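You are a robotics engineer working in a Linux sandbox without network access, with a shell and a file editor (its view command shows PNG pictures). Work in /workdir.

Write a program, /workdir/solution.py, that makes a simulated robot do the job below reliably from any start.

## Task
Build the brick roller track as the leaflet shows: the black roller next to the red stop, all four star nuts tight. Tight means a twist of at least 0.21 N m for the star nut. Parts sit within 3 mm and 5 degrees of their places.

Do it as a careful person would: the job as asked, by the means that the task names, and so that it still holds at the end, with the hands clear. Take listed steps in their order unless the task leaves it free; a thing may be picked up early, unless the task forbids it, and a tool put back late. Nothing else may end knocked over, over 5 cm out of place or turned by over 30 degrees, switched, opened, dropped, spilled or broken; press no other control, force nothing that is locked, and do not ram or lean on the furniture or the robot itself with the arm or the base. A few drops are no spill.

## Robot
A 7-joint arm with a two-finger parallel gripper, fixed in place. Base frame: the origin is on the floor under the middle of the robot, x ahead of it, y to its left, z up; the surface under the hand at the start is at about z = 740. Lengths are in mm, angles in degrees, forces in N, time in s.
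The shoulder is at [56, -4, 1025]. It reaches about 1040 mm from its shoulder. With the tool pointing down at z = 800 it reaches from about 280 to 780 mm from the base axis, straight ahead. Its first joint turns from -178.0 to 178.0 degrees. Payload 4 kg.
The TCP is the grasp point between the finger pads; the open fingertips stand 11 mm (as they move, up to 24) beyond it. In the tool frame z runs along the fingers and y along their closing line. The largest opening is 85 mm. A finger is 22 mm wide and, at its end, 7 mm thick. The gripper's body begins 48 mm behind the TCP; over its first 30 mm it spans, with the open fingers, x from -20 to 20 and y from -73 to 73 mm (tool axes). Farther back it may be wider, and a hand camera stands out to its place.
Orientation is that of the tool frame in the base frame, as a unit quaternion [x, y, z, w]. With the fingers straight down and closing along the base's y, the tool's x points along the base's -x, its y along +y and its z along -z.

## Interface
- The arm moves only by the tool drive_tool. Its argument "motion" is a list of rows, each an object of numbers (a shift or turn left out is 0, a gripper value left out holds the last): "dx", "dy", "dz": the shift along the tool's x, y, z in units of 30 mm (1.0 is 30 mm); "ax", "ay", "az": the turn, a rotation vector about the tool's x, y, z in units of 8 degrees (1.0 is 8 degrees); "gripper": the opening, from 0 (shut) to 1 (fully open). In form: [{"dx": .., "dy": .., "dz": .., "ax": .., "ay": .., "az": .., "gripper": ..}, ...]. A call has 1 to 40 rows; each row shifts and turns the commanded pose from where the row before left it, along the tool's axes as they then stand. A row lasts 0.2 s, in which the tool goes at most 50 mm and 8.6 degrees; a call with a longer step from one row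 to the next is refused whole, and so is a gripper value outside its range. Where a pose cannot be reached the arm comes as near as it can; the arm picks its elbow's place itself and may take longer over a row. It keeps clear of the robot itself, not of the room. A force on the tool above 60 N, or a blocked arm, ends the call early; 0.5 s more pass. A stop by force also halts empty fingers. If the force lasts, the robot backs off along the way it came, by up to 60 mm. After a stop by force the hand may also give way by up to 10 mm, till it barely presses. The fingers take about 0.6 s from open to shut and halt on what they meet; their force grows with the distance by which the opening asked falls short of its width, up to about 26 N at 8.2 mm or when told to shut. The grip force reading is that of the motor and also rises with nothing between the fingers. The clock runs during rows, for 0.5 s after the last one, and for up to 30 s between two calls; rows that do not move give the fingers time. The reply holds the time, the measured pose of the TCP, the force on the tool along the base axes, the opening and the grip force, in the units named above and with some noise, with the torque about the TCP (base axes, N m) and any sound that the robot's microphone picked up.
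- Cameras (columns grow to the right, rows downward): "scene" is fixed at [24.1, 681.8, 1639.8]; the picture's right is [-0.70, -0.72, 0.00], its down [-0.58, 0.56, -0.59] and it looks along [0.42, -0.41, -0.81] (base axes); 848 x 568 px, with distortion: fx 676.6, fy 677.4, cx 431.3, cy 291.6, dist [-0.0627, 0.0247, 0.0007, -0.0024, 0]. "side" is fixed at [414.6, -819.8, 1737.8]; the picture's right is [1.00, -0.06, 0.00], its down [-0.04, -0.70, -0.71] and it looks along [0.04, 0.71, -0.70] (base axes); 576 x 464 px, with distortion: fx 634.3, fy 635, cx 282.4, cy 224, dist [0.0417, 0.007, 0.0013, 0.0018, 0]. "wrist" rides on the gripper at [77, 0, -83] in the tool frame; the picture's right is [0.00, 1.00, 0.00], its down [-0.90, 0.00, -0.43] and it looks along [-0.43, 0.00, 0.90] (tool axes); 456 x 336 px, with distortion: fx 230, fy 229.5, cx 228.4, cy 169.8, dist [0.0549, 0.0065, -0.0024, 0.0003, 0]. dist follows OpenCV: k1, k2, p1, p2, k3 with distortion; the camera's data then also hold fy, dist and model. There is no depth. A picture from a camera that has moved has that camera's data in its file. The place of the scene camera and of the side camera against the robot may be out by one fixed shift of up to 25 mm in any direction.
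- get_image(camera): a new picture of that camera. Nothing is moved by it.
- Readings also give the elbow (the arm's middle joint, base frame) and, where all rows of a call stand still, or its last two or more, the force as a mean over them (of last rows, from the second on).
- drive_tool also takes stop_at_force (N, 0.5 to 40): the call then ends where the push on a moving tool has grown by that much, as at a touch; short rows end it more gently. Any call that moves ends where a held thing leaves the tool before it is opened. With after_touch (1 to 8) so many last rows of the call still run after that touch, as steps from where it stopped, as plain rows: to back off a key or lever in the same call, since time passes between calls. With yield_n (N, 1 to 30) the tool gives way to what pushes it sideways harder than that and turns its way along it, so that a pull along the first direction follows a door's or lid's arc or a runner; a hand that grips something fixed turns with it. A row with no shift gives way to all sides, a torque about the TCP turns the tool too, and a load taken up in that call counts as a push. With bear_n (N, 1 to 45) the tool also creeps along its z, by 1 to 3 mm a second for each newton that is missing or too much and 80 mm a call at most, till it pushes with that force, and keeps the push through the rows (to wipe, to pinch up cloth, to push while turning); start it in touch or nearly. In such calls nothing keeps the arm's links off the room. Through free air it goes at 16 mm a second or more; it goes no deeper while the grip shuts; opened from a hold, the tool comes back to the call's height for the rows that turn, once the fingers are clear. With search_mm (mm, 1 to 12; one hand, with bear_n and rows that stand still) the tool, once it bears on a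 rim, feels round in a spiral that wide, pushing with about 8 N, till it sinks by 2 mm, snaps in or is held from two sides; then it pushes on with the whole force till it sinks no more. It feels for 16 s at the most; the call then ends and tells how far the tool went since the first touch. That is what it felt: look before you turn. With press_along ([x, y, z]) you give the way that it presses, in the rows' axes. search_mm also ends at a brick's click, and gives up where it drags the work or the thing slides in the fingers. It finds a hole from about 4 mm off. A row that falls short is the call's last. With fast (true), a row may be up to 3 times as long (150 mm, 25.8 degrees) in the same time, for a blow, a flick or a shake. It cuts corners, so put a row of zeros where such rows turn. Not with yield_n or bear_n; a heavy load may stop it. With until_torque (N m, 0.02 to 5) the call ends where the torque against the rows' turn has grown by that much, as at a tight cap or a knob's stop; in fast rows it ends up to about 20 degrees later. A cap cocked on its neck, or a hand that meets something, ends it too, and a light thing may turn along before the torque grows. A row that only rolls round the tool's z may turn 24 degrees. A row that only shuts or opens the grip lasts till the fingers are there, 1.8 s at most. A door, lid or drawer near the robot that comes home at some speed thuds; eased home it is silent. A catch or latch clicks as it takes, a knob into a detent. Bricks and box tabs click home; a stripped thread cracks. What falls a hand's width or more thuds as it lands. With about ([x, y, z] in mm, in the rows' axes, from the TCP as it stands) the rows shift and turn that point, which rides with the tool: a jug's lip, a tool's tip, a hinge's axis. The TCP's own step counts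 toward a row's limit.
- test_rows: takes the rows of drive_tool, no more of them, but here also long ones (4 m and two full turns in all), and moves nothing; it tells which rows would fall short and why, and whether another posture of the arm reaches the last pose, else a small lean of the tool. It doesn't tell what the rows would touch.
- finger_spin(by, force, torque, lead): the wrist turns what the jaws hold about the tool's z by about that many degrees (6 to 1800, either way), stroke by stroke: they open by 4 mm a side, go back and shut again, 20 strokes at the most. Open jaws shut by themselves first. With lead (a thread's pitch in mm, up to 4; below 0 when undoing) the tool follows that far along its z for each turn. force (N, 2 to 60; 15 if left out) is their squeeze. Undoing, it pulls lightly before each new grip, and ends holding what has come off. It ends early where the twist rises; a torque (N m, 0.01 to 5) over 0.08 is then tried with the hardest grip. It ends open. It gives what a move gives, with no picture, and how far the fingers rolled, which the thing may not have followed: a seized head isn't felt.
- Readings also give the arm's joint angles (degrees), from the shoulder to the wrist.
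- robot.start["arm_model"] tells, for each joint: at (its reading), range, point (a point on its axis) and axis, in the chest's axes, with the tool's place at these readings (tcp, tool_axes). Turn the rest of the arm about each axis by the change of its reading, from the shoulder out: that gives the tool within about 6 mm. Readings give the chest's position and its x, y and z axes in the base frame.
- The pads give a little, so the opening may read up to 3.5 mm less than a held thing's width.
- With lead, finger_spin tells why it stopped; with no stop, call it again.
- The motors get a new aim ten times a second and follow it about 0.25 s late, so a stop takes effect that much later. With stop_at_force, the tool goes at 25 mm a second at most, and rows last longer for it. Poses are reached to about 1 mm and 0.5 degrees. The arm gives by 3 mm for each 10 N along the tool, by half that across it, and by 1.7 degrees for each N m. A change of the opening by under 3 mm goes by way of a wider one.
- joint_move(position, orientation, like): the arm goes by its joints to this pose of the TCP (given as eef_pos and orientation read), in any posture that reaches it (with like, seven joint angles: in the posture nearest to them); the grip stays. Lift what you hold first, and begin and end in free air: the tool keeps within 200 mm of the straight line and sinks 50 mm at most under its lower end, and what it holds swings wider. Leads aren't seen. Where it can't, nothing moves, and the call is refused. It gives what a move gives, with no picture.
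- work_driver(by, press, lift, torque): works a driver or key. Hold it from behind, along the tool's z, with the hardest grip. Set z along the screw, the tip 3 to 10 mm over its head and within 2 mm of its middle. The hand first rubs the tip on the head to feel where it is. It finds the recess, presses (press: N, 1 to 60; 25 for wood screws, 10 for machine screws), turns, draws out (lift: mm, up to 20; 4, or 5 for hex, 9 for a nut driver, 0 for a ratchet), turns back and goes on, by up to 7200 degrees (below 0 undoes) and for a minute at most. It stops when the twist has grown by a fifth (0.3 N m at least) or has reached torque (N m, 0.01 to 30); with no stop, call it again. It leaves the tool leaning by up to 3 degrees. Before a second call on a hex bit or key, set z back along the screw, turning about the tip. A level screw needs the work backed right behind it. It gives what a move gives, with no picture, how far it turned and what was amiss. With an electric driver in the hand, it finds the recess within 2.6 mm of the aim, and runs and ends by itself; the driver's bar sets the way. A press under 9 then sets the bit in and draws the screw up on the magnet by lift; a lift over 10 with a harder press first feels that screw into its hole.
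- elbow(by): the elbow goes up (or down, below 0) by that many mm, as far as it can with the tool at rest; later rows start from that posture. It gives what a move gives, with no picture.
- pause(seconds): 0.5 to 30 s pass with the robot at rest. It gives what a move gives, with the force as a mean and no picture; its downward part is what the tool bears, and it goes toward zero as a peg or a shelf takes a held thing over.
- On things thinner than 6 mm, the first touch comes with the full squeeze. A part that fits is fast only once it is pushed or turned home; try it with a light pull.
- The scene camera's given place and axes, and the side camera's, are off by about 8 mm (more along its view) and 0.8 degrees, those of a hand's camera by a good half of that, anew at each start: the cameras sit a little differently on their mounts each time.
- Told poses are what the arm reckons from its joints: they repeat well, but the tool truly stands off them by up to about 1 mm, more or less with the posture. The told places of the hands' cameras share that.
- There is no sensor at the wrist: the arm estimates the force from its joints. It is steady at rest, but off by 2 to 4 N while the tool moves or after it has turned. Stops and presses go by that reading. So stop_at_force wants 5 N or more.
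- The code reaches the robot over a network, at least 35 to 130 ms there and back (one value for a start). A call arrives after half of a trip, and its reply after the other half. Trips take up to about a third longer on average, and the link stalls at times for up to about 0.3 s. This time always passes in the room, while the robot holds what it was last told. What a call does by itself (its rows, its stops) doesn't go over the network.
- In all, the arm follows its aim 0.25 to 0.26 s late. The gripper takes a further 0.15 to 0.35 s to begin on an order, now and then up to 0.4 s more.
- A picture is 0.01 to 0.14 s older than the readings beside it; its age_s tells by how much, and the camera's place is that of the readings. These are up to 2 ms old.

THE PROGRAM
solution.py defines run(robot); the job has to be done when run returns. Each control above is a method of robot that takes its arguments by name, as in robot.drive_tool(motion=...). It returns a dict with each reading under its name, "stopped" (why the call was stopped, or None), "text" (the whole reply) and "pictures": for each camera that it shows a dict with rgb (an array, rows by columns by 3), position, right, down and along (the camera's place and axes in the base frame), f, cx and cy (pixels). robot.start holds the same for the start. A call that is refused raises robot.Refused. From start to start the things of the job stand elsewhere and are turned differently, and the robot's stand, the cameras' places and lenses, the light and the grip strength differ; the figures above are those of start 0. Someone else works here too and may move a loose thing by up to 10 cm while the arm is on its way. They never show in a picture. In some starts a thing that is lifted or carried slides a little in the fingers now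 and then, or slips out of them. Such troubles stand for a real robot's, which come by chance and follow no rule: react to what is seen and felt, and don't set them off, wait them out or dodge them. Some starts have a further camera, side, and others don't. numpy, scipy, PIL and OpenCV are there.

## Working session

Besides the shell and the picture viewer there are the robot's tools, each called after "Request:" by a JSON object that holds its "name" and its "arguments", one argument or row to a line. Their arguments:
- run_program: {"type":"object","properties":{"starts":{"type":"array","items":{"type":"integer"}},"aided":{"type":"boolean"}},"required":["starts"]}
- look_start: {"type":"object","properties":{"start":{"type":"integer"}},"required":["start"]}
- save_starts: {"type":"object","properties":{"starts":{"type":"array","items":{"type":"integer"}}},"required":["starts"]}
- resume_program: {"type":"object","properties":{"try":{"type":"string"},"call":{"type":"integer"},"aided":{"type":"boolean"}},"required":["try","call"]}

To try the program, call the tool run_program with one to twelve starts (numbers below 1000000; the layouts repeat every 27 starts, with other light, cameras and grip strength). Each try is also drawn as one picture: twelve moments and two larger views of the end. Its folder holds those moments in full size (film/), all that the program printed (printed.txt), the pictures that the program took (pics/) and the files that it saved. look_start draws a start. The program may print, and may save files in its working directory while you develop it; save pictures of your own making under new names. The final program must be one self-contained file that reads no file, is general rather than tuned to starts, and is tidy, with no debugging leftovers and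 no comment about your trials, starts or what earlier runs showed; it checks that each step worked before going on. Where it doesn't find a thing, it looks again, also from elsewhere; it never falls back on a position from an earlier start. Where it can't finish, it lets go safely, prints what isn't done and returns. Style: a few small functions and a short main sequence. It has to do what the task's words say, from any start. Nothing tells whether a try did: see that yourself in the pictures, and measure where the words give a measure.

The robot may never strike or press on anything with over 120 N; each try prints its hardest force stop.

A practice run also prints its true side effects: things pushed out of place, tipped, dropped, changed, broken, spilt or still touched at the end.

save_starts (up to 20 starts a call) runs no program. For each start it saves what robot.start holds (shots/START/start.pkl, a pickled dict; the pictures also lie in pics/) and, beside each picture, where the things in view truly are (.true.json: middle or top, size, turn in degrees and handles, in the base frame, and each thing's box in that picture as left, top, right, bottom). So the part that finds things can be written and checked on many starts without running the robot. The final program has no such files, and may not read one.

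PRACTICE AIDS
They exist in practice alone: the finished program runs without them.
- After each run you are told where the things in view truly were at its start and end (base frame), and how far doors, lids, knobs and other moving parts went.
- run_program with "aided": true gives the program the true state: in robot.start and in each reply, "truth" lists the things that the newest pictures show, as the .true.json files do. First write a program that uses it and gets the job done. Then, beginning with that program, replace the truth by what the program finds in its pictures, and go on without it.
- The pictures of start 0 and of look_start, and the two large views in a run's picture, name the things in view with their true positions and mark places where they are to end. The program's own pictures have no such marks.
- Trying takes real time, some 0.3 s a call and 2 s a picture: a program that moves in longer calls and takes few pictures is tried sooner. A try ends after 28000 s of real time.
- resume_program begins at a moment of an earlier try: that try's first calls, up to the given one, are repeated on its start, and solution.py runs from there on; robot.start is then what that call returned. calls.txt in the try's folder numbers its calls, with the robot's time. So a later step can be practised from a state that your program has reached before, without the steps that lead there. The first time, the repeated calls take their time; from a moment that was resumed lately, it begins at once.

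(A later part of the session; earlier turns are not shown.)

```bash
cd /workdir/src; cat p3_arm.py p4_plan.py
```

```text
# ------------------------------------------------------------------ the arm

SHOULDER = np.array([60.0, 0, 1025])
UPPER_ARM, FOREARM, HAND_LENGTH, REACH = 421, 314, 309.5, 729
UP = np.array([0, 0, 1.0])


def hand_at(at, yaw, tilt=0):
    """Fingers down; at yaw 0 the camera is on the -x side, and a positive tilt raises it."""
    return frame(at, (0, 0, yaw)) @ frame(turn=(0, 180 + tilt, 0))


def bearing(point):
    return np.degrees(np.arctan2(point[1] - SHOULDER[1], point[0] - SHOULDER[0]))


def wrist_of(hand):
    return hand[:3, 3] - HAND_LENGTH * hand[:3, 2]


def heading(hand):
    """The yaw of the closing line, counted so that turning to it never crosses the wrist's stop."""
    outward = bearing(wrist_of(hand))
    return outward + (np.degrees(np.arctan2(-hand[0, 1], hand[1, 1])) - outward) % 360 - 360


def in_reach(hand, margin=0):
    """Whether the arm gets there with its elbow up and its wrist bent downward and in range."""
    line = wrist_of(hand) - SHOULDER
    span = norm(line)
    if not 290 + margin < span < REACH - margin or norm(line[:2]) < 150:
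        return False
    line /= span
    along = (span ** 2 + UPPER_ARM ** 2 - FOREARM ** 2) / (2 * span)
    forearm = unit((span - along) * line - np.sqrt(UPPER_ARM ** 2 - along ** 2) * unit(UP - line[2] * line))
    bend = np.degrees(np.arccos(forearm @ hand[:3, 2]))
    downward = np.cross(forearm, hand[:3, 2]) @ unit(np.cross(UP, line)) > margin / 40
    roll = heading(hand) + 180 - bearing(wrist_of(hand))
    return downward and bend < 114 - margin and abs(roll) < 160 - 2 * margin


def path(start, goal, step=45, long_way=False):
    """Poses a row apart along the straight line; long_way turns the way the wrist's stop allows."""
    spin = heading(goal) - heading(start) if long_way else 0
    rest = twist(inv(frame(turn=(0, 0, spin)) @ start) @ goal)[3:]
    count = int(max(apart(start, goal) / step, (abs(spin) + norm(rest)) / 8)) + 1
    poses = []
    for k in np.arange(1, count + 1) / count:
        poses.append(frame(turn=(0, 0, spin * k)) @ start @ frame(turn=rest * k))
        poses[-1][:3, 3] = start[:3, 3] * (1 - k) + goal[:3, 3] * k
    return poses


def rows_for(start, moves):
    """The rows for these poses and openings of the fingers, and the pose at their end."""
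    rows = []
    for move in moves:
        if np.isscalar(move):
            rows.append({"gripper": min(move / OPEN, 1.0)})
        else:
            step = twist(inv(start) @ move) / (30, 30, 30, 8, 8, 8)
            rows.append(dict(zip(("dx", "dy", "dz", "ax", "ay", "az"), step.tolist())))
            start = move
    return rows, start


class Arm:
    """Moves by poses in the base frame. The aim is the pose last commanded; a load pushes the tool off it."""

    def __init__(self, robot):
        self.robot, self.reading = robot, robot.start
        self.camera = Camera(robot.start)
        self.aim = self.pose
        self.load = self.hold = None  # the thing in the hand, and its pose in the tool's frame

    @property
    def pose(self):
        return tool_pose(self.reading)

    @property
    def width(self):
        return self.reading["width"]

    def call(self, control, **arguments):
        try:
            return getattr(self.robot, control)(**arguments)
        except self.robot.Refused as refusal:
            raise Trouble(refusal) from None

    def can_follow(self, poses):
        rows, _ = rows_for(self.aim, poses[::-(len(poses) // 40 + 1)][::-1])
        return "would fall short" not in self.call("test_rows", motion=rows)

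    def follow(self, moves, opening=None, rest=0, **options):
        """Drives through poses and openings of the fingers; false where a stop that was asked for ended it."""
        moves = moves + moves[-1:] * rest
        for first in range(0, len(moves), 40):
            rows, aim = rows_for(self.aim, moves[first:first + 40])
            if opening is not None:
                rows[0]["gripper"] = min(opening / OPEN, 1.0)
            self.reading = self.call("drive_tool", motion=rows, **options)
            stopped, miss = self.reading["stopped"], twist(inv(aim) @ self.pose)
            if stopped or norm(miss[:3]) > 8 + norm(self.reading["wrist_force"]) or norm(miss[3:]) > 6:
                self.aim = self.pose
                if options and stopped and "left the tool" not in stopped:
                    return False
                raise Trouble(stopped or "the arm fell short of its way")
            self.aim = aim
        return True

    def go(self, goal, step=45, **options):
        return self.follow(path(self.aim, goal, step), **options)

    def rise(self, height, step=45, **options):
        return self.go(raised(self.aim, height), step, **options)

    def correct(self, goal, step=45, **options):
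        """Moves by as much as the tool is measured to be off the goal."""
        self.aim = self.pose
        return self.go(goal, step, rest=2, **options)

    def grip(self, opening):
        self.follow([opening])

    def look(self):
        picture = self.call("get_image", camera="wrist")["pictures"]["wrist"]
        return View(self.camera, picture, self.pose, min(self.width, OPEN))

    def pose_at(self, angles):
        """The tool's pose at these joint angles."""
        start, model = self.robot.start, self.robot.start["arm_model"]
        pose = chest = frame(start["chest position"])
        for angle, at, point, axis in zip(angles, model["at"], model["point"], model["axis"]):
            pose = pose @ frame(point, np.multiply(axis, angle - at)) @ frame(np.negative(point))
        return pose @ inv(chest) @ tool_pose(start)

    def move_joints(self, angles):
        pose = self.pose_at(angles)
        self.reading = self.call("joint_move", position=pose[:3, 3].tolist(), like=angles.tolist(),
                                 orientation=Rotation.from_matrix(pose[:3, :3]).as_quat().tolist())
        self.aim = self.pose
        if self.reading["stopped"]:
            raise Trouble(self.reading["stopped"])

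    def points(self, opening=0):
        """Points on the hand and its load, in the tool's frame."""
        points = hand_points(round(min(OPEN, max(self.width, opening))))
        return np.vstack([points, apply(self.hold, skin(self.load.kind.solids, 8))]) if self.load else points

# ------------------------------------------------------------------ the bench and ways across it

class Bench:
    """All that is known to stand on the table."""

    def __init__(self, bed, top, room):
        self.bed, self.top, self.room = bed, top, room
        self.loose, self.seated = [], []

    @property
    def track(self):
        return [self.bed, *self.seated]

    def parts(self, without=None):
        return solids_of(thing for thing in self.track + self.loose if thing is not without)

    def obstacles(self, without=None):
        return [self.top, *self.room, *self.parts(without)]


def hand_clearance(hand, opening, solids):
    return clearance(solids, apply(hand, hand_points(round(opening))))


def drawn_in(hand, radius=REACH, always=False):
    """The pose moved level till it is in reach and the wrist no farther out than this, or always just so far."""
    x, y, z = wrist_of(hand) - SHOULDER
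    out, radius = np.array([x, y, 0]), min(radius, np.sqrt((REACH - 2) ** 2 - z ** 2))
    return frame(unit(out) * radius - out) @ hand if always or norm(out) > radius else hand


def routes(start, goal, solids, points):
    """Ways up, across and down on which these points of hand and load stay clear, over the studs if they can."""
    room = min(12, *(clearance(solids, apply(pose, points)) - 1 for pose in (start, goal)))
    for level, radius in product((860, 900, 950, 1010, 1060, 825, 790, 0), (None, 560, 440)):
        first, last = (drawn_in(raised(pose, max(0, level - apply(pose, points)[:, 2].min())))
                       for pose in (start, goal))
        stops = [first, last, goal]
        if radius:
            inner = path(drawn_in(first, radius), drawn_in(last, radius), long_way=True)
            stops[1:1] = drawn_in(first, radius), drawn_in(inner[len(inner) // 2], radius, always=True), inner[-1]
        onward = [pose for a, b in zip(stops, stops[1:]) for pose in path(a, b, long_way=True)]
        poses = path(start, first) + onward
        if all(in_reach(pose) for pose in onward) and all(
                clearance(solids, apply(pose, points)) > room
                for a, b in zip([start, *poses], poses) for pose in path(a, b, 20)):
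            yield [b for a, b in zip([start, *poses], poses) if not np.allclose(a, b)] or [goal]


def unwind(arm, solids):
    """Lifts the hand and takes the arm by its joints into the posture of rest, on the clearest of a few ways."""
    with suppress(Trouble):
        arm.go(drawn_in(raised(arm.aim, max(0, 1050 - arm.aim[2, 3]))))
    now, points = np.array(arm.reading["joint angles"]), arm.points()
    rest = np.array([np.clip(bearing(wrist_of(arm.pose)), -20, 50), 20, 0, 90, 0, 60, 0])

    def way(leading, step):
        stops = now, np.where(np.isin(range(1, 8), leading), rest, now), rest
        return [angles for a, b in zip(stops, stops[1:])
                for angles in np.linspace(a, b, int(np.ceil(np.abs(b - a).max() / step)) + 1)[1:]]

    leading = max(([], [2], [1, 2, 3, 4], [5, 6, 7], [2, 4], [4, 5, 6]), key=lambda joints: min(
        (clearance(solids, apply(arm.pose_at(angles), points)) for angles in way(joints, 5)), default=0))
    for angles in way(leading, 40):
        arm.move_joints(angles)


def travel(arm, bench, goal, opening=None, onward=()):
    """Takes the hand and its load to the goal by a clear way, into a posture from which it reaches the onward poses."""
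    solids, points = bench.obstacles(arm.load), arm.points(opening or 0)
    for unwound in (False, True):
        if unwound:
            unwind(arm, solids)
        arm.aim = arm.pose
        for poses in islice(routes(arm.aim, goal, solids, points), 8):
            if arm.can_follow([*poses, *onward]):
                return arm.follow(poses, opening, rest=2)
    raise Trouble("no clear way for the hand")


# ------------------------------------------------------------------ choosing a grasp

Grasp = namedtuple("Grasp", "cost hand width swing")  # the hand's pose in the part's frame
QUARTER_TURNS = Rotation.create_group("O").as_matrix()
PLAY = 12  # how much wider than a part the fingers open


def turned(rotation):
    pose = np.eye(4)
    pose[:3, :3] = rotation
    return pose


def grip_frames(thing, up):
    """Frames in the part with z toward "up" and y along a possible closing line, with its size in them."""
    kind = thing.kind
    if kind in (SPACER, NUT) and abs(up[2]) > 0.7:
        flip = frame(turn=(0 if up[2] > 0 else 180, 0, 0))
        return [(flip @ frame(turn=(0, 0, yaw)), kind.size) for yaw in range(0, 360, 15)]
    best = max(rotation[:, 2] @ up for rotation in QUARTER_TURNS)
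    frames = [(turned(r), np.abs(r.T @ kind.size)) for r in QUARTER_TURNS if r[:, 2] @ up > best - 1e-6]
    return [(pose, size) for pose, size in frames if size[1] < OPEN - PLAY]


def grasps(thing, up, tilts, swings=(0,)):
    """Grasps from the side "up", with the pads low on the part; a swing is a turn that closing gives it."""
    found = []
    for (pose, (length, width, height)), tilt in product(grip_frames(thing, up), tilts):
        sin, cos = np.sin(np.radians(tilt)), np.cos(np.radians(tilt))
        deepest = 15 if thing.kind is NUT else min(height - 2, 24)
        for shift, depth in product((0, 8, -8, 16, -16, 24) if length > 40 else (0, 4), (deepest, deepest - 4)):
            centre = (-shift, 0, height / 2 - depth + 10 * cos + 11 * sin)
            hand = pose @ hand_at(centre, 0, tilt) @ frame((0, 0, 10 - fingertip(width)))
            x, _, z = apply(inv(hand) @ pose, (15 - length / 2, 0, height / 2))
            blind = x - 77 > 0.12 * (z + 83)  # the camera would not see the far hole
            cost = (abs(tilt - 10) / 2 + abs(shift) * (0.7 if length > 40 else 8) - 3 * depth
                    + blind * (5 if thing.kind is PLATE else 40))
            found += [Grasp(cost + 3 * abs(swing), hand, width, swing) for swing in swings if depth > 6]
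    return sorted(found, key=lambda grasp: grasp.cost)


def hand_for(thing, grasp):
    """The hand's pose and opening for taking the thing where it lies."""
    swung = frame(turn=(0, 0, grasp.swing)) @ thing.pose
    swung[:3, 3] = thing.pose[:3, 3]
    return swung @ grasp.hand, grasp.width + PLAY + abs(grasp.swing)


def hand_fits(hand, opening, solids, lift, room):
    """Whether the hand can come straight down to this pose from that height."""
    return (hand[2, 2] < -0.4 and in_reach(hand, 4) and in_reach(raised(hand, lift), 2)
            and all(hand_clearance(raised(hand, h), opening, solids) > room for h in (0, 12, lift / 2, lift)))


def plan(bench, thing, options, goals, lift):
    """The best of these grasps with which the thing can be taken and put at one of the goals, and that goal."""
    others = bench.obstacles(thing)
    for room, grasp in product((1.5, 0.2), options):
        hand, opening = hand_for(thing, grasp)
        if hand_fits(hand, opening, others + thing.solids * (not grasp.swing), LOOK, room) and (
                not grasp.swing or clearance(others[1:], apply(hand @ inv(grasp.hand), skin(thing.kind.solids, 8))) > 3):
            for goal in goals:
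                if hand_fits(goal @ grasp.hand, grasp.width + 8, others, lift, room):
                    return grasp, goal
    return None


def alike(kind, pose):
    """The poses in which a part of this kind sits just as in the given one."""
    spins = range(0, 360, 20 if kind in (SPACER, NUT) else 180)
    rolls = (0, 10, -10, 20, -20, 30, -30) if kind is ROLLER else (0,) if kind in (PLATE, NUT) else (0, 180)
    return [pose @ frame(turn=(0, 0, spin)) @ frame(turn=(roll, 0, 0)) for roll in rolls for spin in spins]


def upright_grasps(thing, swings=(0,)):
    """The grasps with which the thing can be set down the right way up."""
    flipped = thing.pose[2, 2] < -0.5 and thing.kind not in (PLATE, NUT)
    return grasps(thing, -UP if flipped else UP, range(0, 66, 5), swings)


def free_places(bench, thing, ups):
    """Poses for the thing on the bare table, with one of these of its axes up; near and roomy ones first."""
    others, points = bench.room + bench.parts(thing), skin(thing.kind.solids, 20)
    found = []
    for up, radius, angle, yaw in product(ups, range(360, 700, 60), range(-65, 76, 10), range(15, 360, 30)):
        lie = turned(next(r for r in QUARTER_TURNS if r[2] @ up > 0.9))
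        at = (*(SHOULDER[:2] + polar(radius, angle)), TABLE + np.abs(up) @ thing.kind.size / 2)
        pose = frame(at, (0, 0, angle + yaw)) @ lie
        placed = apply(pose, points)
        if (np.abs(placed - bench.top.pose[:3, 3]) < bench.top.half - 25)[:, :2].all():
            room = clearance(others, placed)
            if room > 12:
                found.append((abs(radius - 520) / 10 - room, pose))
    return [pose for _, pose in sorted(found, key=lambda entry: entry[0])]


def better_place(bench, thing):
    """A grasp and a place on the table from where the thing is easier to take.

    A part that lies on its side or upside down is stood on its end, from where it can be taken upright.
    """
    up, onward = thing.pose[2, :3], upright_grasps(thing)
    if abs(up[1]) > 0.7 or up[2] < -0.7 and thing.kind in (PLATE, NUT):
        options, ups = grasps(thing, up, (45, 50, 40, 55, 35)), [np.array([side, 0, 0]) for side in (1, -1)]
    else:
        options, ups = upright_grasps(thing, range(-40, 41, 8)), [-UP if up[2] < -0.5 else UP]
        onward = onward[:12]
    others = bench.obstacles(thing)
    places = (pose for pose in free_places(bench, thing, ups) if any(
        hand_fits(pose @ g.hand, g.width + PLAY, others + moved(pose, thing.kind.solids), LOOK, 1.5) for g in onward))
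    found = plan(bench, thing, options, list(islice(places, 60)), 30)
    if not found:
        raise Trouble(f"the {thing.kind.name} cannot be taken where it lies")
    return found
```

```bash
cd /workdir/src; cat p5_work.py
```

```text
# ------------------------------------------------------------------ looking round

LOOK = 70  # height of the close look over a grasp
SURVEY = [(420, 10, angle) for angle in (-25, 3, 31, 59)] + [(600, 38, angle) for angle in (62, 44, 20, -2, -24)]


def survey(arm, solids=(), aside=0):
    """Pictures of the whole table from above all that stands on it."""
    views = []
    unwind(arm, solids)
    for radius, tilt, angle in SURVEY:
        pose = hand_at((*(SHOULDER[:2] + polar(radius, angle + aside)), 1080), angle + aside - 180, tilt)
        arm.follow(path(arm.aim, pose, long_way=True), OPEN, rest=2)
        views.append(arm.look())
    return views


def look_from(arm, bench, poses):
    """Pictures from those of the poses that the hand can get to."""
    views = []
    for pose in poses:
        if in_reach(pose, 2) and hand_clearance(pose, OPEN, bench.obstacles()) > 8:
            travel(arm, bench, pose, OPEN)
            views.append(arm.look())
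    return views


def nearest(views, thing, count=4):
    """The views that show the thing best."""
    points = corners(thing.solids[0])[None]
    return sorted(views, key=lambda v: -sample(v.clear, v.pixels(points)).mean() / apart(v.pose, thing.pose))[:count]


def open_table(bench):
    """Which cells of the map are on the table and not behind the leaflet."""
    points = np.dstack([GRID, np.full(GRID.shape[:2], TABLE)])
    leaflet = bench.room[1]
    behind = Solid(leaflet.pose @ frame((200, 0, 0)), leaflet.half + (200, 0, 100), 0)
    return (distance(bench.top, points - 20 * UP) < 0) & (distance(behind, points) > 0)


def spot(views, bench, kind, known):
    """The best-fitting part of this kind in the views that is none of the known solids."""
    for score, thing in candidates(views, kind, open_table(bench)):
        if score < 0.4:
            return
        if clearance(known, thing.pose[None, :3, 3]) < 3:
            continue
        if kind is ROLLER:
            thing.pose = raised(thing.pose, 3)
        if (fit_nut if kind is NUT else fit)(nearest(views, thing), thing) > 0.5:
            known += thing.solids
            yield thing


def brightness(views, thing):
    points = apply(thing.pose, [[(x, y, 14) for x in range(-40, 41, 10)] for y in (-6, 0, 6)])
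    seen = np.concatenate([sample(v.colour("light"), v.pixels(points))[sample(v.clear, v.pixels(points)) > 0.9]
                           for v in views])
    return np.mean(seen)


def take_stock(views, bench):
    """Finds the parts that are not yet in their places."""
    known = solids_of(bench.track)
    bench.loose = []
    for kind in KINDS:
        wanted = kind.count - sum(part.kind is kind for part in bench.seated)
        bench.loose += [thing for _, thing in zip(range(wanted), spot(views, bench, kind, known))]
    rollers = [thing for thing in bench.loose if thing.kind is ROLLER]
    if rollers and not any(part.black for part in bench.seated):
        min(rollers, key=lambda roller: brightness(views, roller)).black = True


def missing(bench):
    return [kind for kind in KINDS if sum(thing.kind is kind for thing in bench.loose + bench.seated) < kind.count]


def find_parts(arm, bench, views):
    """Takes stock, with further pictures from elsewhere while parts are missing."""
    take_stock(views, bench)
    for aside in (11, -11):
        if missing(bench):
            views = views + survey(arm, bench.obstacles(), aside)
            take_stock(views, bench)


def find_bed(views):
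    """The bed as the survey shows it, with its pins to the right."""
    for _, bed in candidates(views, BED):
        if bed.pose[1, 0] > 0:
            bed.pose = bed.pose @ frame(turn=(0, 0, 180))
        fit(views, bed, reaches=(8, 6, 4))
        return bed
    raise Trouble("the track bed was not found")


def round_the_bed(arm, bench):
    stands = (((30, -40, 200), 0, 30), ((60, -70, 170), 0, 40), ((0, -110, 220), -90, 25),
              ((0, -80, 210), -90, 5), ((-30, -50, 200), -180, 30))
    return look_from(arm, bench, [bench.bed.pose @ hand_at(*stand) for stand in stands])


def round_a_plate(arm, bench):
    """Close pictures of the nearer side plate, with the hand turned to four sides."""
    spots = [apply(thing.pose, (x, 0, 55)) for thing in bench.loose if thing.kind is PLATE for x in (-78, 0, 78)]
    at = min(spots, key=lambda point: abs(norm(point - SHOULDER) - 580), default=apply(bench.bed.pose, (0, 0, 130)))
    return look_from(arm, bench, [hand_at(at, bearing(at) - yaw) for yaw in (45, 135, 225, 315)])


def move_track(bench, pose):
    shift(bench.track, pose @ inv(bench.bed.pose))


def locate_bed(arm, bench, views=()):
    """Measures the bed from several sides, and takes along what sits on it."""
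    bed = Thing(BED, bench.bed.pose)
    views = [*views, *round_the_bed(arm, bench)]
    if fit(views, bed, LEVEL, (8, 6, 4, 3, 2, 2, 2), bench.parts(bench.bed)) < 0.6:
        raise Trouble("the track bed is not where it was seen")
    move_track(bench, bed.pose)


def explore(arm):
    """Finds the bed, the room and the parts, and corrects the camera's seat on them."""
    views = survey(arm)
    arm.camera.learn_wood(views)
    bed = find_bed(views)
    bench = Bench(bed, *find_room(views, bed))
    views += round_the_bed(arm, bench)
    calibrate(views, [bed])
    bench.top, bench.room = find_room(views, bed)
    find_parts(arm, bench, views)
    views += round_a_plate(arm, bench)
    calibrate(views, [bed] + [thing for thing in bench.loose if thing.kind is not ROLLER])
    rollers = [thing.pose[:3, 3] for thing in bench.loose if thing.kind is ROLLER]
    x, y, _ = np.mean(rollers, 0)
    bench.room += [box((x + side, y, TABLE + 10), (8, 260, 20)) for side in (60, -60)]
    bench.room.append(box((x, y, TABLE), (128, 260, 6)))
    return bench


# ------------------------------------------------------------------ taking and placing

def look_closely(arm, bench, thing, reaches):
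    """Corrects where the thing lies from one picture; trouble if it is not about there."""
    before = thing.pose
    agreement = fit([arm.look()], thing, reaches=reaches, others=bench.parts(thing))
    if agreement < 0.45 or apart(before, thing.pose) > 12:
        thing.pose = before
        raise Trouble(f"the {thing.kind.name} is not where it was seen")


def pick(arm, bench, thing, grasp):
    """Takes the thing into the hand."""
    hand, opening = hand_for(thing, grasp)
    travel(arm, bench, raised(hand, LOOK), opening, [hand])
    look_closely(arm, bench, thing, (10, 6, 4, 3, 2))
    arm.correct(raised(hand_for(thing, grasp)[0], 30))
    look_closely(arm, bench, thing, (6, 4, 3, 2))
    if not arm.correct(hand_for(thing, grasp)[0], 15, stop_at_force=12):
        raise Trouble(f"the fingers met something over the {thing.kind.name}")
    look_closely(arm, bench, thing, (4, 3, 2))
    arm.grip(0)
    if abs(arm.width - grasp.width + 1) > 3:
        raise Trouble(f"the {thing.kind.name} is not between the fingers")
    arm.load, arm.hold = thing, inv(grasp.hand)
    if not grasp.swing:
        arm.hold[[0, 2], 3] = (inv(arm.pose) @ thing.pose)[[0, 2], 3]
    arm.rise(40, 15, rest=2)
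    see_hold(arm)


def see_hold(arm):
    """Looks whether the load has sunk or swung between the pads, and returns the picture."""
    view, thing = arm.look(), arm.load
    thing.pose = before = arm.pose @ arm.hold
    pads = frame(apply(arm.pose, (0, 0, fingertip(arm.width) - 10)), (0, 0, heading(arm.pose)))
    if thing.kind is not ROLLER and fit([view], thing, (0.1, 0.5, 2, 0, 2, 0.3), (10, 6, 4, 2, 2), pivot=pads) > 0.4:
        x, _, z, _, swing, _ = twist(inv(pads) @ thing.pose @ inv(before) @ pads)
        if abs(z) + abs(np.radians(swing)) * thing.kind.size[0] / 2 > 2:
            arm.hold = inv(arm.pose) @ pads @ frame((x, 0, z), (0, swing, 0)) @ inv(pads) @ before
    thing.pose = arm.pose @ arm.hold
    return view


def load_offsets(arm, goal):
    """How far the two ends of the load are from where they would be at the goal."""
    ends = np.array([(1, 0, 0), (-1, 0, 0)]) * max(0, arm.load.kind.size[0] / 2 - 15)
    return apply(arm.pose @ arm.hold, ends) - apply(goal, ends)


def entry_height(kind, seat):
    """How far over its seat a part is just clear of the studs, pins or slots that take it."""
    if kind is STOP:
        return 20
    if kind is ROLLER:
        return 14
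    return STUD_TOP - seat[2, 3] + kind.size[2] / 2


def check_track(view, bench):
    """Trouble if the picture does not show the bed and its plates where they are thought to be."""
    edges = np.vstack([edges_found(view, part, edges_in_sight(view, part, bench.parts(part)), 3)
                       for part in bench.track if part.kind in (BED, PLATE)])
    if len(edges) > 30 and np.mean(np.abs(edges[:, 6]) < 2.5) < 0.35:
        raise Trouble("the track bed is not where it was seen")


def line_up(arm, goal):
    """Brings the load to the goal."""
    see_hold(arm)
    for _ in range(5):
        if norm(load_offsets(arm, goal) * (1, 1, 0.4), axis=1).max() < 0.7:
            break
        arm.correct(goal @ inv(arm.hold))


def enter(arm, bench, seat):
    """Lowers the load a little way onto its studs or pins or into its slots, till both ends have gone in.

    Where it stands on them instead, it is lifted and tried a little to the side.
    """
    entry, goal = entry_height(arm.load.kind, seat), bench.bed.pose @ seat
    for x, y in ((0, 0), (1.8, 0), (-1.8, 0), (0, 1.8), (0, -1.8), (0, 0), *polar(3, np.arange(0, 360, 45))):
        line_up(arm, raised(goal @ frame((x, y, 0)), entry + 4))
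        above = arm.aim
        arm.rise(-4 - min(8, entry + 1), 4, rest=2, stop_at_force=12)
        check_track(see_hold(arm), bench)
        if load_offsets(arm, goal)[:, 2].max() < entry - min(4, entry / 2):
            return
        arm.go(above, 4, rest=2)
    raise Trouble(f"the {arm.load.kind.name} does not go onto its seat")


def press_home(arm, bench, seat):
    """Lowers the load till it rests, and checks that this is on its seat."""
    goal = bench.bed.pose @ seat
    for _ in range(3):
        arm.rise(-load_offsets(arm, goal)[:, 2].mean() - 3, 15, rest=2, stop_at_force=15)
        if norm(load_offsets(arm, goal).mean(0)) < 5:
            return
        arm.go(arm.pose, rest=2)
        see_hold(arm)
    raise Trouble(f"the {arm.load.kind.name} does not go down")


def draw_bed_forward(arm, bench):
    """Slides the bed by the plate in the hand away from the leaflet, as far as the rack and the parts allow."""
    around = bench.room[2:] + solids_of(thing for thing in bench.loose if thing is not arm.load)
    points = skin(bench.bed.solids[:1], 5)
    way = next((d for d in range(30) if clearance(around, points - (d + 1, 0, 0)) < 4), 30)
    start = arm.pose[:3, 3]
    for _ in range(3):
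        left = way - (start - arm.pose[:3, 3])[0]
        if left > 1.5 and norm(arm.reading["wrist_force"]) < 30:
            arm.go(frame((-left, 0, 0)) @ arm.aim, 4, rest=2)
    shift(bench.track, frame((arm.pose[:3, 3] - start) * (1, 1, 0)))


def let_go(arm, lift):
    arm.go(arm.pose)
    arm.grip(arm.width + 8)
    arm.load = None
    arm.rise(lift, rest=2)


def set_down(arm, bench, place):
    """Puts the load on the table."""
    thing = arm.load
    travel(arm, bench, raised(place, 25) @ inv(arm.hold), onward=[place @ inv(arm.hold)])
    see_hold(arm)
    arm.correct(raised(place, 8) @ inv(arm.hold), 15)
    arm.rise(-10, 4, rest=2, stop_at_force=10)
    thing.pose = frame(load_offsets(arm, place).mean(0) * (1, 1, 0)) @ place
    let_go(arm, 60)


def fetch(arm, bench, kind, black, seat):
    """Takes up a part so that it can go onto the seat, and returns the seat as it will sit on it."""
    things = sorted((t for t in bench.loose if t.kind is kind and t.black == black),
                    key=lambda t: apart(t.pose, frame(SHOULDER)))
    if not things:
        raise Trouble(f"no {kind.name} was found")
    for _ in range(4):
        for thing in things:
            found = plan(bench, thing, upright_grasps(thing), alike(kind, bench.bed.pose @ seat),
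                         entry_height(kind, seat) + 10)
            if found:
                pick(arm, bench, thing, found[0])
                return inv(bench.bed.pose) @ found[1]
        grasp, place = better_place(bench, things[0])
        pick(arm, bench, things[0], grasp)
        set_down(arm, bench, place)
    raise Trouble(f"the {kind.name} cannot be brought to its seat")


def mount(arm, bench, kind, seat, black=False):
    """Puts a part of this kind onto the seat, which is a pose in the bed's frame."""
    seat = fetch(arm, bench, kind, black, seat)
    thing, lift = arm.load, entry_height(kind, seat) + 10
    hand = bench.bed.pose @ seat @ inv(arm.hold)
    travel(arm, bench, raised(hand, lift), onward=[hand])
    enter(arm, bench, seat)
    press_home(arm, bench, seat)
    if not bench.seated:
        draw_bed_forward(arm, bench)
    thing.pose = bench.bed.pose @ seat
    bench.loose.remove(thing)
    bench.seated.append(thing)
    let_go(arm, max(lift, 60))
```

```bash
cd /workdir/src; cat p6_nuts.py p7_main.py; cat ../dev/harness.py ../dev/wrapper.py; ls ../dev; ls ..
```

```text
# ------------------------------------------------------------------ the star nuts

PITCH = 1.25
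STROKE = 90  # a lobe and a half, so that a picture tells whether the nut turned along
NUT_SEAT = 97.5
THREAD = 7  # how far over its seat a nut rests on the thread's start


def stroke_poses(bench, nut, at):
    """The hand's poses from the start to the end of a stroke round a nut that stands there."""
    others = bench.obstacles(nut)
    for tilt, aside in product(range(10, 51, 5), (0, 15, -15)):
        hand = grasps(nut, UP, [tilt])[0].hand
        first = bearing(at) + aside + STROKE / 2 - np.degrees(np.arctan2(hand[1, 0], hand[0, 0]))
        poses = [frame(at, (0, 0, first - angle)) @ hand for angle in np.linspace(0, STROKE, 13)]
        if all(hand_fits(pose, NUT.size[1] + PLAY, others, 40, 2) for pose in poses[::3]):
            return poses
    raise Trouble("the hand cannot turn a nut on its stud")


def stroke(arm, poses, height):
    """Turns the nut on from this height over its seat, with the hardest grip, and swings back open."""
    heights = np.maximum(height - np.linspace(0, PITCH * STROKE / 360, len(poses)), 0)
    turn = [raised(pose, h) for pose, h in zip(poses, heights)]
    arm.aim = arm.pose
    arm.follow([turn[0], 0, *turn[1:]])
    if abs(arm.width - NUT.size[1]) > 4:
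        raise Trouble("the star nut is not between the fingers")
    arm.follow([NUT.size[1] + PLAY, *turn[-2::-1]])
    return heights[-1]


def see_nut(arm, bench, nut, poses):
    """Measures the nut from above the end and the start of a stroke."""
    views = []
    for turn in (poses[::-1], poses):
        travel(arm, bench, raised(turn[0], 40), NUT.size[1] + PLAY, turn)
        views.append(arm.look())
    if fit_nut(views, nut, (3, 3, 4, 0, 0, 10)) < 0.3:
        raise Trouble("the star nut is not on its stud")


def tighten(arm, bench, stud):
    """Turns the nut on this stud till the fingers slip round it, and checks that it is down on the rail."""
    seat = bench.bed.pose @ frame((*stud, NUT_SEAT))
    nut = min((part for part in bench.seated if part.kind is NUT), key=lambda part: apart(part.pose, seat))
    see_nut(arm, bench, nut, stroke_poses(bench, nut, seat[:3, 3]))
    height, turn = np.clip(nut.pose[2, 3] - seat[2, 3], 0, THREAD), np.nan
    nut.pose[2, 3] = seat[2, 3]
    poses = stroke_poses(bench, nut, nut.pose[:3, 3])
    if not arm.correct(raised(poses[0], height), 15, stop_at_force=12):
        raise Trouble("the fingers met something over the star nut")
    for _ in range(45):
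        height = stroke(arm, poses, height)
        if height < PITCH / 2 and fit_nut([arm.look()], nut, (1, 1, 0, 0, 0, 10)) > 0.25:
            before, turn = turn, twist(nut.pose)[5]
            if abs((turn - before + 30) % 60 - 30) < 10:
                break
    else:
        raise Trouble("the star nut does not come tight")
    see_nut(arm, bench, nut, poses)
    if nut.pose[2, 3] - seat[2, 3] > 3:
        raise Trouble("the star nut sticks before it is down")

# ------------------------------------------------------------------ the job

def steps():
    """The leaflet's steps, each as its name, its function and what that takes."""
    sides = (("front", -62), ("rear", 62))
    yield from ((f"{name} side plate", mount, PLATE, frame((0, y, 24))) for name, y in sides[:1])
    yield "finding the moved bed", locate_bed
    yield from ((f"{name} side plate", mount, PLATE, frame((0, y, 24))) for name, y in sides[1:])
    yield "end stop", mount, STOP, frame((PIN_LINE, 0, 39), (0, 0, 90))
    for number, x in enumerate(SLOTS, 1):
        yield f"roller {number}", mount, ROLLER, frame((x, 0, 34), (0, 0, 90)), number == 1
    yield from ((f"{name} keeper bar", mount, KEEPER, frame((0, y, 49))) for name, y in sides)
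    yield from ((f"spacer {number}", mount, SPACER, frame((*stud, 64))) for number, stud in enumerate(STUDS, 1))
    yield from ((f"{name} guide rail", mount, RAIL, frame((0, y, 81))) for name, y in sides)
    for number, stud in enumerate(STUDS, 1):
        yield f"star nut {number}", mount, NUT, frame((*stud, NUT_SEAT + THREAD))
        yield f"tightening star nut {number}", tighten, stud
        yield "finding the moved bed", locate_bed


def free_hand(arm, bench):
    """Puts down what the hand holds and lifts the hand off the work."""
    if arm.load and arm.width > 5:
        thing, others = arm.load, bench.obstacles(arm.load)
        arm.rise(30, 10, rest=2, stop_at_force=20)
        up = max(np.vstack([np.eye(3), -np.eye(3)]), key=lambda axis: axis @ (arm.pose @ arm.hold)[2, :3])
        for place in free_places(bench, thing, [up]):
            if hand_fits(place @ inv(arm.hold), arm.width + 8, others, 30, 1):
                return set_down(arm, bench, place)
    let_go(arm, 60)


def persist(arm, bench, step, *arguments):
    """Does the step; after trouble it frees the hand, looks at everything anew and tries again."""
    for attempt in range(6):
        try:
            if attempt:
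                free_hand(arm, bench)
                look_again(arm, bench)
            return step(arm, bench, *arguments)
        except Trouble as trouble:
            print("trouble:", trouble)
    raise Trouble("too many tries")


def look_again(arm, bench):
    views = survey(arm, bench.obstacles())
    if fit(views, Thing(BED, bench.bed.pose), reaches=(8, 6, 4, 2), others=bench.parts(bench.bed)) < 0.4:
        move_track(bench, find_bed(views).pose)
    locate_bed(arm, bench, views)
    find_parts(arm, bench, views)


def run(robot):
    arm, todo = Arm(robot), list(steps())
    try:
        bench = explore(arm)
        while todo:
            persist(arm, bench, *todo[0][1:])
            todo.pop(0)
        arm.rise(100)
    except Trouble as trouble:
        print(f"Stopped ({trouble}). Not done:", ", ".join(step[0] for step in todo))
import sys,pickle,traceback,time,functools
import numpy as np, cv2
import prog
from prog import *
np.set_printoptions(precision=2,suppress=True,linewidth=250)
LOG=open('log.txt','w'); REC=[]; S={}
def log(*a): print(*a,file=LOG,flush=True)
def things(r):
    t=r.get('truth'); return (t['things'] if isinstance(t,dict) else t) if t else []
def yaw(p): return np.degrees(np.arctan2(p[1,0],p[0,0]))
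class Spy:
    def __init__(s,robot): s.r=robot; s.start=robot.start; s.Refused=robot.Refused; s.n=0; s.last=robot.start; s.npic=0
    def __getattr__(s,name):
        f=getattr(s.r,name)
        def g(**kw):
            s.n+=1
            try: r=f(**kw)
            except s.Refused as e: log('  #%d %s REFUSED %s'%(s.n,name,e)); raise
            if name=='get_image':
                s.npic+=1; S['truth']=things(r)
                REC.append(dict(n=s.n,pic=r['pictures'][kw['camera']],width=s.last['width'],hand=tool_pose(s.last),truth=S['truth'],step=S.get('step')))
            elif name=='test_rows':
                if 'would fall short' in r: log('  #%d test'%s.n,r['would fall short'][-150:][:110])
            elif 'eef_pos' in r:
                s.last=r
                log('  #%d %s t%.0f %s F%s T%s w%.1f j%s %s %s'%(s.n,len(kw.get('motion',[])) or name,r['time'],r['eef_pos'],r['wrist_force'],r['ft_torque'],r['width'],np.round(r['joint angles']).astype(int).tolist(),{k:v for k,v in kw.items() if k not in('motion','position','orientation','like')} or '',(r['stopped'] or '')[:160]))
            return r
        return g
def wrap(name,before=None,after=None):
    if not hasattr(prog,name): return
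    f=getattr(prog,name)
    @functools.wraps(f)
    def g(*a,**k):
        t=time.process_time(); ctx=before(*a,**k) if before else None
        try: r=f(*a,**k)
        except Trouble as e:
            log('TROUBLE in',name,e); raise
        if after: after(r,ctx,time.process_time()-t,*a,**k)
        return r
    setattr(prog,name,g)
def fit_after(r,p0,dt,views,thing,*a,**k):
    if len(views)>1 and thing.kind is not BED or S.get('mute'): return
    ax=k.get('pivot',frame(p0[:3,3]))
    d=twist(inv(ax)@thing.pose@inv(p0)@ax)
    names={'side plate':'slotted side plate','roller':'steel roller'}
    tr=[t for t in S.get('truth',[]) if t['name'] in(names.get(thing.kind.name,thing.kind.name),'brake roller' if thing.kind is ROLLER else '')]
    e=min([thing.pose[:3,3]-t['centre']+(0,0,47*(thing.kind is BED)) for t in tr],key=norm,default=np.zeros(0))
    log('    fit',thing.kind.name.split()[-1],'hand' if 'pivot' in k else '','q%.2f'%r,'d',d.round(1),'at',thing.pose[:3,3].round(1),'%.1f'%yaw(thing.pose),'err',e.round(1))
    if REC: REC[-1].setdefault('fits',[]).append((thing.kind.name,thing.pose.copy(),p0,r))
wrap('fit',lambda views,thing,*a,**k:thing.pose.copy(),fit_after)
def plan_after(r,c,dt,bench,thing,*a,**k):
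    if r:
        h=thing.pose@r[0].hand; g=r[1]@r[0].hand
        log('  plan %.1fs'%dt,thing.kind.name,thing.pose[:3,3],'cost %.0f tilt %.0f/%.0f swing %d head %.0f/%.0f'%(r[0].cost,np.degrees(np.arcsin(h[2,0])),np.degrees(np.arcsin(g[2,0])),r[0].swing,heading(h),heading(g)),'hold',inv(r[0].hand)[:3,3])
    else: log('  plan %.1fs NONE'%dt,thing.kind.name,thing.pose[:3,3])
wrap('plan',None,plan_after)
def mount_before(arm,bench,step,*a,**k):
    S['k']=S.get('k',-1)+1; name=list(prog.steps())[S['k']][0]
    S['step']=name; S['bench']=bench; S['arm']=arm
    S.setdefault('states',{})[S['spy'].n]=pickle.dumps((arm.camera,bench.bed.pose,bench.top,bench.room,[(t.kind.name,t.pose,t.black) for t in bench.loose],[(t.kind.name,t.pose,t.black) for t in bench.seated]))
    S.setdefault('ks',{})[S['spy'].n]=S['k']
    log('STEP',S['spy'].n,name)
wrap('persist',mount_before)
def stock_after(r,c,dt,views,bench,*a,**k):
    log('STOCK %.1fs'%dt,[(t.kind.name[-4:],*t.pose[:3,3].round().astype(int).tolist(),round(yaw(t.pose)))+(('B',) if t.black else ()) for t in bench.loose])
wrap('take_stock',None,stock_after)
def off_after(r,c,dt,arm,bench,seat,*a): log('    off',load_offsets(arm,bench.bed.pose@seat).round(1).tolist(),'defl',(arm.pose[:3,3]-arm.aim[:3,3]).round(1))
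for n in('enter','press_home'): wrap(n,None,off_after)
def cal_after(r,m0,dt,views,th): log('CAL %.1fs'%dt,len(views),len(th),twist(inv(m0)@views[0].camera.mount).round(2),th[0].pose[:2,3].round(1))
wrap('calibrate',lambda v,t:v[0].camera.mount.copy(),cal_after)
wrap('unwind',lambda *a:log('UNWIND'))
wrap('line_up',lambda *a:log('    lineup'))
for n in('pick','travel','look_closely','tighten','fetch','set_down','free_hand'): wrap(n)
def nut_before(*a): S['mute']=1
def nut_after(r,c,dt,views,nut,*a):
    S['mute']=0
    if nut.pose[2,3]>800: log('    nut q%.2f'%r,len(views),nut.pose[:3,3].round(1),'%.0f'%(yaw(nut.pose)%60))
wrap('fit_nut',nut_before,nut_after)
KN={k.name:k for k in KINDS+(BED,)}
def restore(arm,run,n):
    st=pickle.load(open(f'/workdir/runs/{run}/rec.pkl','rb'))['states'][n]
    arm.camera,bp,top,room,loose,seated=pickle.loads(st)
    S['arm']=arm
    b=Bench(Thing(BED,bp),top,room); b.loose=[Thing(KN[n],p,k) for n,p,k in loose]; b.seated=[Thing(KN[n],p,k) for n,p,k in seated]
    return b
def main(robot,f=None):
    spy=S['spy']=Spy(robot); t=time.process_time()
    try: (f or prog.run)(spy)
    except Exception:
        log(traceback.format_exc()); print(S.get('step'),traceback.format_exc()[-500:])
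    finally:
        pickle.dump(dict(rec=REC,states=S.get('states'),ks=S.get('ks'),camera=S['arm'].camera if 'arm' in S else None),open('rec.pkl','wb'))
        print('cpu %.0f'%(time.process_time()-t))
globals().update({k:v for k,v in vars(prog).items() if callable(v) and not k.startswith('_')})
import sys; sys.path.insert(0,'/workdir/dev')
import harness
def run(robot): harness.main(robot)
__pycache__
a.png
arm0.py
b.png
ba.py
ba1.npy
ba1.py
ba2.py
build.sh
data.py
dry.py
ed.py
geo.py
harness.py
lg.sh
lib0.py
lj.sh
m0.png
m1.png
m2.png
mont.py
o1.txt
o2.txt
prog.py
ref.pkl
show.py
sm.sh
src_027
t1.py
t10.py
t11.py
t12.py
t13.py
t14.py
t15.py
t16.py
t17.py
t18.py
t19.py
t2.py
t20.py
t21.py
t22.py
t23.py
t24.py
t3.py
t4.py
t5.py
t6.py
t7.py
t8.py
t9.py
tr.sh
tt.py
wrapper.py
data
dev
pics
runs
shots
solution.py
src
start0
```

```bash
cd /workdir/dev; cat tr.sh lg.sh sm.sh tt.py show.py dry.py; ls ../runs | tr '\n' ' '; for s in 4 10 11 12 19; do echo == $s; grep -n "left the tool" ../runs/029_start$s/log.txt | cut -c1-260; done
```

```text
# tr.sh RUN_startN : the troubles of a run with step and call number
awk '/^STEP/{s=$0} /^  #/{n=$1} /^TROUBLE/{t=$0; sub(/TROUBLE in [a-z_]* /,"",t); if(t!=l||n!=m)print s,n,substr($0,12,70); l=t;m=n}' /workdir/runs/$1/log.txt
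# lg.sh RUN FROM TO : compact log between two call numbers
awk -v a=$2 -v b=${3:-99999} '/^  #/{n=substr($1,2)+0} n>=a&&n<=b' /workdir/runs/$1/log.txt | sed -e 's/ T\[[^]]*\]//' -e 's/j\[[^]]*\]//' -e 's/  */ /g' -e 's/\[ /[/g' -e 's/,//g' -e "s/{'stop_at_force': /SF/" -e 's/: the force on the tool.*//' | cut -c1-150
# per-step summary of a run
grep -E "^STEP|plan|  off|TROUBLE|stopped" /workdir/runs/$1/log.txt | sed -e 's/ T\[[^]]*\]//' -e 's/j\[[^]]*\]//' -e 's/  */ /g' -e 's/,//g' -e 's/\[ /[/g' -e 's/: the force on the tool.*//' -e "s/{'stop_at_force': /SF/" -e 's/ hold .*//' -e 's/plan [0-9.]*s [a-z ]*//' | awk '/^STEP/{printf "\n%s",$0;next}{printf " |%s",$0}' | cut -c1-${2:-420}; echo
"""tt.py RUN a b name: the truth of things of that name in pictures a..b, when changed"""
from show import *
D=rec(sys.argv[1]); seen=set()
for r in D['rec']:
    if int(sys.argv[2])<=r['n']<=int(sys.argv[3]):
        for t in r['truth']:
            k=(t['name'],tuple(t['centre']))
            if any(a in t['name'] for a in sys.argv[4:]) and k not in seen: seen.add(k); print(r['n'],t['name'],t['centre'],'yaw',t['yaw'],'tilt',t['tilt'],t['foot_top_z'],t['size'])
"""show.py RUN n1 n2 ... : montage of the pictures of these calls with the fits drawn; prints truth"""
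from data import *
from mont import mont
import sys,glob
KN={k.name:k for k in KINDS+(BED,)}
def rec(run):
    d=glob.glob(f'/workdir/runs/{run}')[0]; return pickle.load(open(d+'/rec.pkl','rb'))
def view(D,n):
    r=[r for r in D['rec'] if r['n']>=n][0]; return r,View(D['camera'],r['pic'],r['hand'],min(85,r['width']))
if __name__=='__main__':
    D=rec(sys.argv[1]); ims=[]; ns=[int(a) for a in sys.argv[2:] if a.isdigit()]
    for n in ns:
        r,v=view(D,n); ims.append(draw(v,[Thing(KN[f[0]],f[1]) for f in r.get('fits',[]) if 'raw' not in sys.argv]))
        if 'truth' in sys.argv:
            for t in r['truth']: print(n,t['name'],t['centre'],t['yaw'],t['tilt'],t['foot_top_z'])
    mont(ims,'/workdir/dev/a.png',2 if len(ims)<5 else 3,700 if len(ims)<5 else 520,ns)
"""planner-only run on the saved surveys"""
from data import *
import time,sys,os
KN={k.name:k for k in KINDS+(BED,)}
def bench_of(s):
    f=f'/workdir/data/bench{s}.pkl'
    if not os.path.exists(f):
        cam,V,tr=load(s); S=V['survey']
        _,bed=next(candidates(S,BED))
        if bed.pose[1,0]>0: bed.pose=bed.pose@frame(turn=(0,0,180))
        fit(S,bed,reaches=(8,6,4)); fit(S+V['calib'],bed,reaches=(8,6,4,3,2,2,2),calibrate=True)
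        b=Bench(bed,*find_room(S,bed)); take_stock(S,b)
        pickle.dump((bed.pose,b.top,b.room,[(t.kind.name,t.pose,t.black) for t in b.loose]),open(f,'wb'))
    bp,top,room,loose=pickle.load(open(f,'rb'))
    b=Bench(Thing(BED,bp),top,room); b.loose=[Thing(KN[n],p,k) for n,p,k in loose]
    x,y,_=np.mean([t.pose[:3,3] for t in b.loose if t.kind is ROLLER],0)
    b.room+=[box((x+side,y,TABLE+10),(8,260,20)) for side in(60,-60)]+[box((x,y,TABLE),(128,260,6))]
    return b
class Fake(Arm):
    def __init__(s): s.aim=hand_at((450,0,1080),-180,10); s.load=None; s.w=85; s.reading={'wrist_force':[0,0,0]}
    pose=property(lambda s:s.aim); width=property(lambda s:s.w)
    def follow(s,moves,opening=None,rest=0,**o):
        for m in moves:
            if np.isscalar(m): s.w=m
            else: s.aim=m
        if opening is not None: s.w=opening
        return True
    def look(s): return None
    def can_follow(s,p): return True
out=[]
def tilt(h): return round(np.degrees(np.arccos(min(1,-h[2,2]))))
def pick(arm,bench,thing,grasp):
    hand,opening=hand_for(thing,grasp); travel(arm,bench,raised(hand,prog.LOOK),opening)
    arm.aim=raised(hand,40); arm.w=grasp.width; arm.load,arm.hold=thing,inv(grasp.hand); out.append('%s%d%s'%(thing.kind.name.split()[-1][:2],tilt(hand),'s%d'%grasp.swing*bool(grasp.swing)))
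def press(arm,bench,seat): arm.aim=bench.bed.pose@seat@inv(arm.hold)
def tighten(arm,bench,stud):
    seat=bench.bed.pose@frame((*stud,NUT_SEAT)); P=stroke_poses(bench,bench.seated[-1],seat[:3,3]); out.append('T%d'%tilt(P[0]))
    for p in P[::-12]: travel(arm,bench,raised(p,40),44)
sd=prog.set_down
def set_down(arm,bench,place): out.append('->%s'%place[:3,3].round().astype(int).tolist()); sd(arm,bench,place)
def lb(arm,bench):
    n=len(out); f=prog.fit; prog.fit=lambda v,*a,**k:(out.append('V%d'%len(v)) if len(v)<4 else 0) or 1
    LB(arm,bench); prog.fit=f
LB=prog.locate_bed
def unw(arm,solids): out.append('U'); arm.aim=hand_at((480,0,1050),-180,10)
prog.unwind=unw
prog.pick=pick; prog.enter=lambda *a:0; prog.press_home=press; prog.tighten=tighten; prog.see_hold=lambda a:0; prog.set_down=set_down; prog.locate_bed=lb
if __name__=='__main__':
  for s in map(int,sys.argv[1:]):
    b=bench_of(s); arm=Fake(); out.clear(); t=time.time(); m=[k.name for k in missing(b)]
    for name,f,*a in prog.steps():
        try: f(arm,b,*a)
        except Trouble as e:
            out.append('!!%s: %s'%(name,e)); arm.load=None; arm.aim=raised(arm.aim,150)
            if f is prog.mount and a[0] is not SPACER: break
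    print(s,m or '','%.0fs'%(time.time()-t),' '.join(out),flush=True)
002_start1 004_start0 005_start0 006_start0 007_start13 008_start0 008_start1 008_start2 008_start3 009_start1 009_start14 009_start17 010_start0 010_start10 010_start11 010_start12 010_start2 010_start3 010_start4 010_start5 010_start6 010_start7 010_start8 010_start9 011_start13 011_start15 011_start16 011_start18 011_start19 011_start20 011_start21 011_start22 011_start23 011_start24 011_start25 011_start26 012_start0 013_start0 014_start0 015_start0 016_start0 017_start0 018_start0 019_start0 020_start0 021_start0 022_start0 023_start0 024_start0 025_start0 026_start0 027_start1 027_start10 027_start11 027_start12 027_start13 027_start15 027_start19 027_start2 027_start26 027_start3 027_start4 027_start8 028_start0 029_start1 029_start10 029_start11 029_start12 029_start13 029_start14 029_start15 029_start19 029_start2 029_start3 029_start4 029_start8 == 4
263:  #288 17 t392 [605.6, 306.5, 888.6] F[0.7, 0.0, -1.2] T[0.01, -0.15, 0.01] w0.0 j[74, 59, 62, 78, -21, 52, -61]  stopped in row 9: the held thing left the tool; the commanded pose is now the measured one
264:TROUBLE in travel stopped in row 9: the held thing left the tool; the commanded pose is now the measured one
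696:  #747 16 t1266 [537.7, 284.7, 889.5] F[1.0, -0.6, 0.5] T[0.07, 0.24, 0.06] w0.0 j[62, 54, 58, 71, -35, 79, -96]  stopped in row 15: the held thing left the tool; the commanded pose is now the measured one
697:TROUBLE in travel stopped in row 15: the held thing left the tool; the commanded pose is now the measured one
== 10
368:  #370 5 t492 [547.8, -17.0, 807.0] F[-1.1, -0.6, -2.0] T[0.35, -0.4, -0.15] w0.0 j[19, 39, 33, 108, -41, 34, 40]  stopped in row 5: the held thing left the tool; the commanded pose is now the measured one
369:TROUBLE in pick stopped in row 5: the held thing left the tool; the commanded pose is now the measured one
370:TROUBLE in fetch stopped in row 5: the held thing left the tool; the commanded pose is now the measured one
585:  #653 joint_move t868 [427.5, -202.2, 1270.3] F[-0.4, 0.7, 2.8] T[0.16, -0.24, 0.15] w0.0 j[2, 22, 44, 43, -2, 117, -126]  the held thing left the tool; the commanded pose is now the measured one
586:TROUBLE in unwind the held thing left the tool; the commanded pose is now the measured one
587:TROUBLE in travel the held thing left the tool; the commanded pose is now the measured one
== 11
== 12
247:  #251 10 t292 [505.8, 354.6, 818.8] F[1.5, -1.4, 5.0] T[0.29, 0.35, 0.04] w0.0 j[69, 51, 49, 89, -42, 50, -8]  stopped in row 1: the held thing left the tool; the commanded pose is now the measured one
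248:TROUBLE in travel stopped in row 1: the held thing left the tool; the commanded pose is now the measured one
997:  #1003 17 t1429 [577.4, 523.0, 890.3] F[1.2, 2.0, 1.5] T[-0.34, 0.04, -0.14] w0.0 j[69, 70, 62, 35, -35, 78, -59]  stopped in row 10: the held thing left the tool; the commanded pose is now the measured one
998:TROUBLE in travel stopped in row 10: the held thing left the tool; the commanded pose is now the measured one
== 19
168:  #190 10 t260 [501.9, 148.3, 815.7] F[0.1, 0.6, 0.5] T[-0.19, -0.03, 0.07] w0.0 j[42, 36, 31, 112, -31, 30, 8]  stopped in row 1: the held thing left the tool; the commanded pose is now the measured one
169:TROUBLE in travel stopped in row 1: the held thing left the tool; the commanded pose is now the measured one
335:  #363 18 t470 [739.3, -76.8, 887.6] F[4.4, 2.8, -1.4] T[-0.31, 0.54, -0.15] w0.0 j[7, 58, 29, 45, -17, 76, -59]  stopped in row 7: the held thing left the tool; the commanded pose is now the measured one
336:TROUBLE in travel stopped in row 7: the held thing left the tool; the commanded pose is now the measured one
496:  #523 34 t666 [543.2, -10.1, 889.2] F[-0.1, 0.8, -1.1] T[-0.07, 0.16, 0.14] w0.0 j[8, 28, 17, 104, -19, 42, 40]  stopped in row 24: the held thing left the tool; the commanded pose is now the measured one
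497:TROUBLE in travel stopped in row 24: the held thing left the tool; the commanded pose is now the measured one
```

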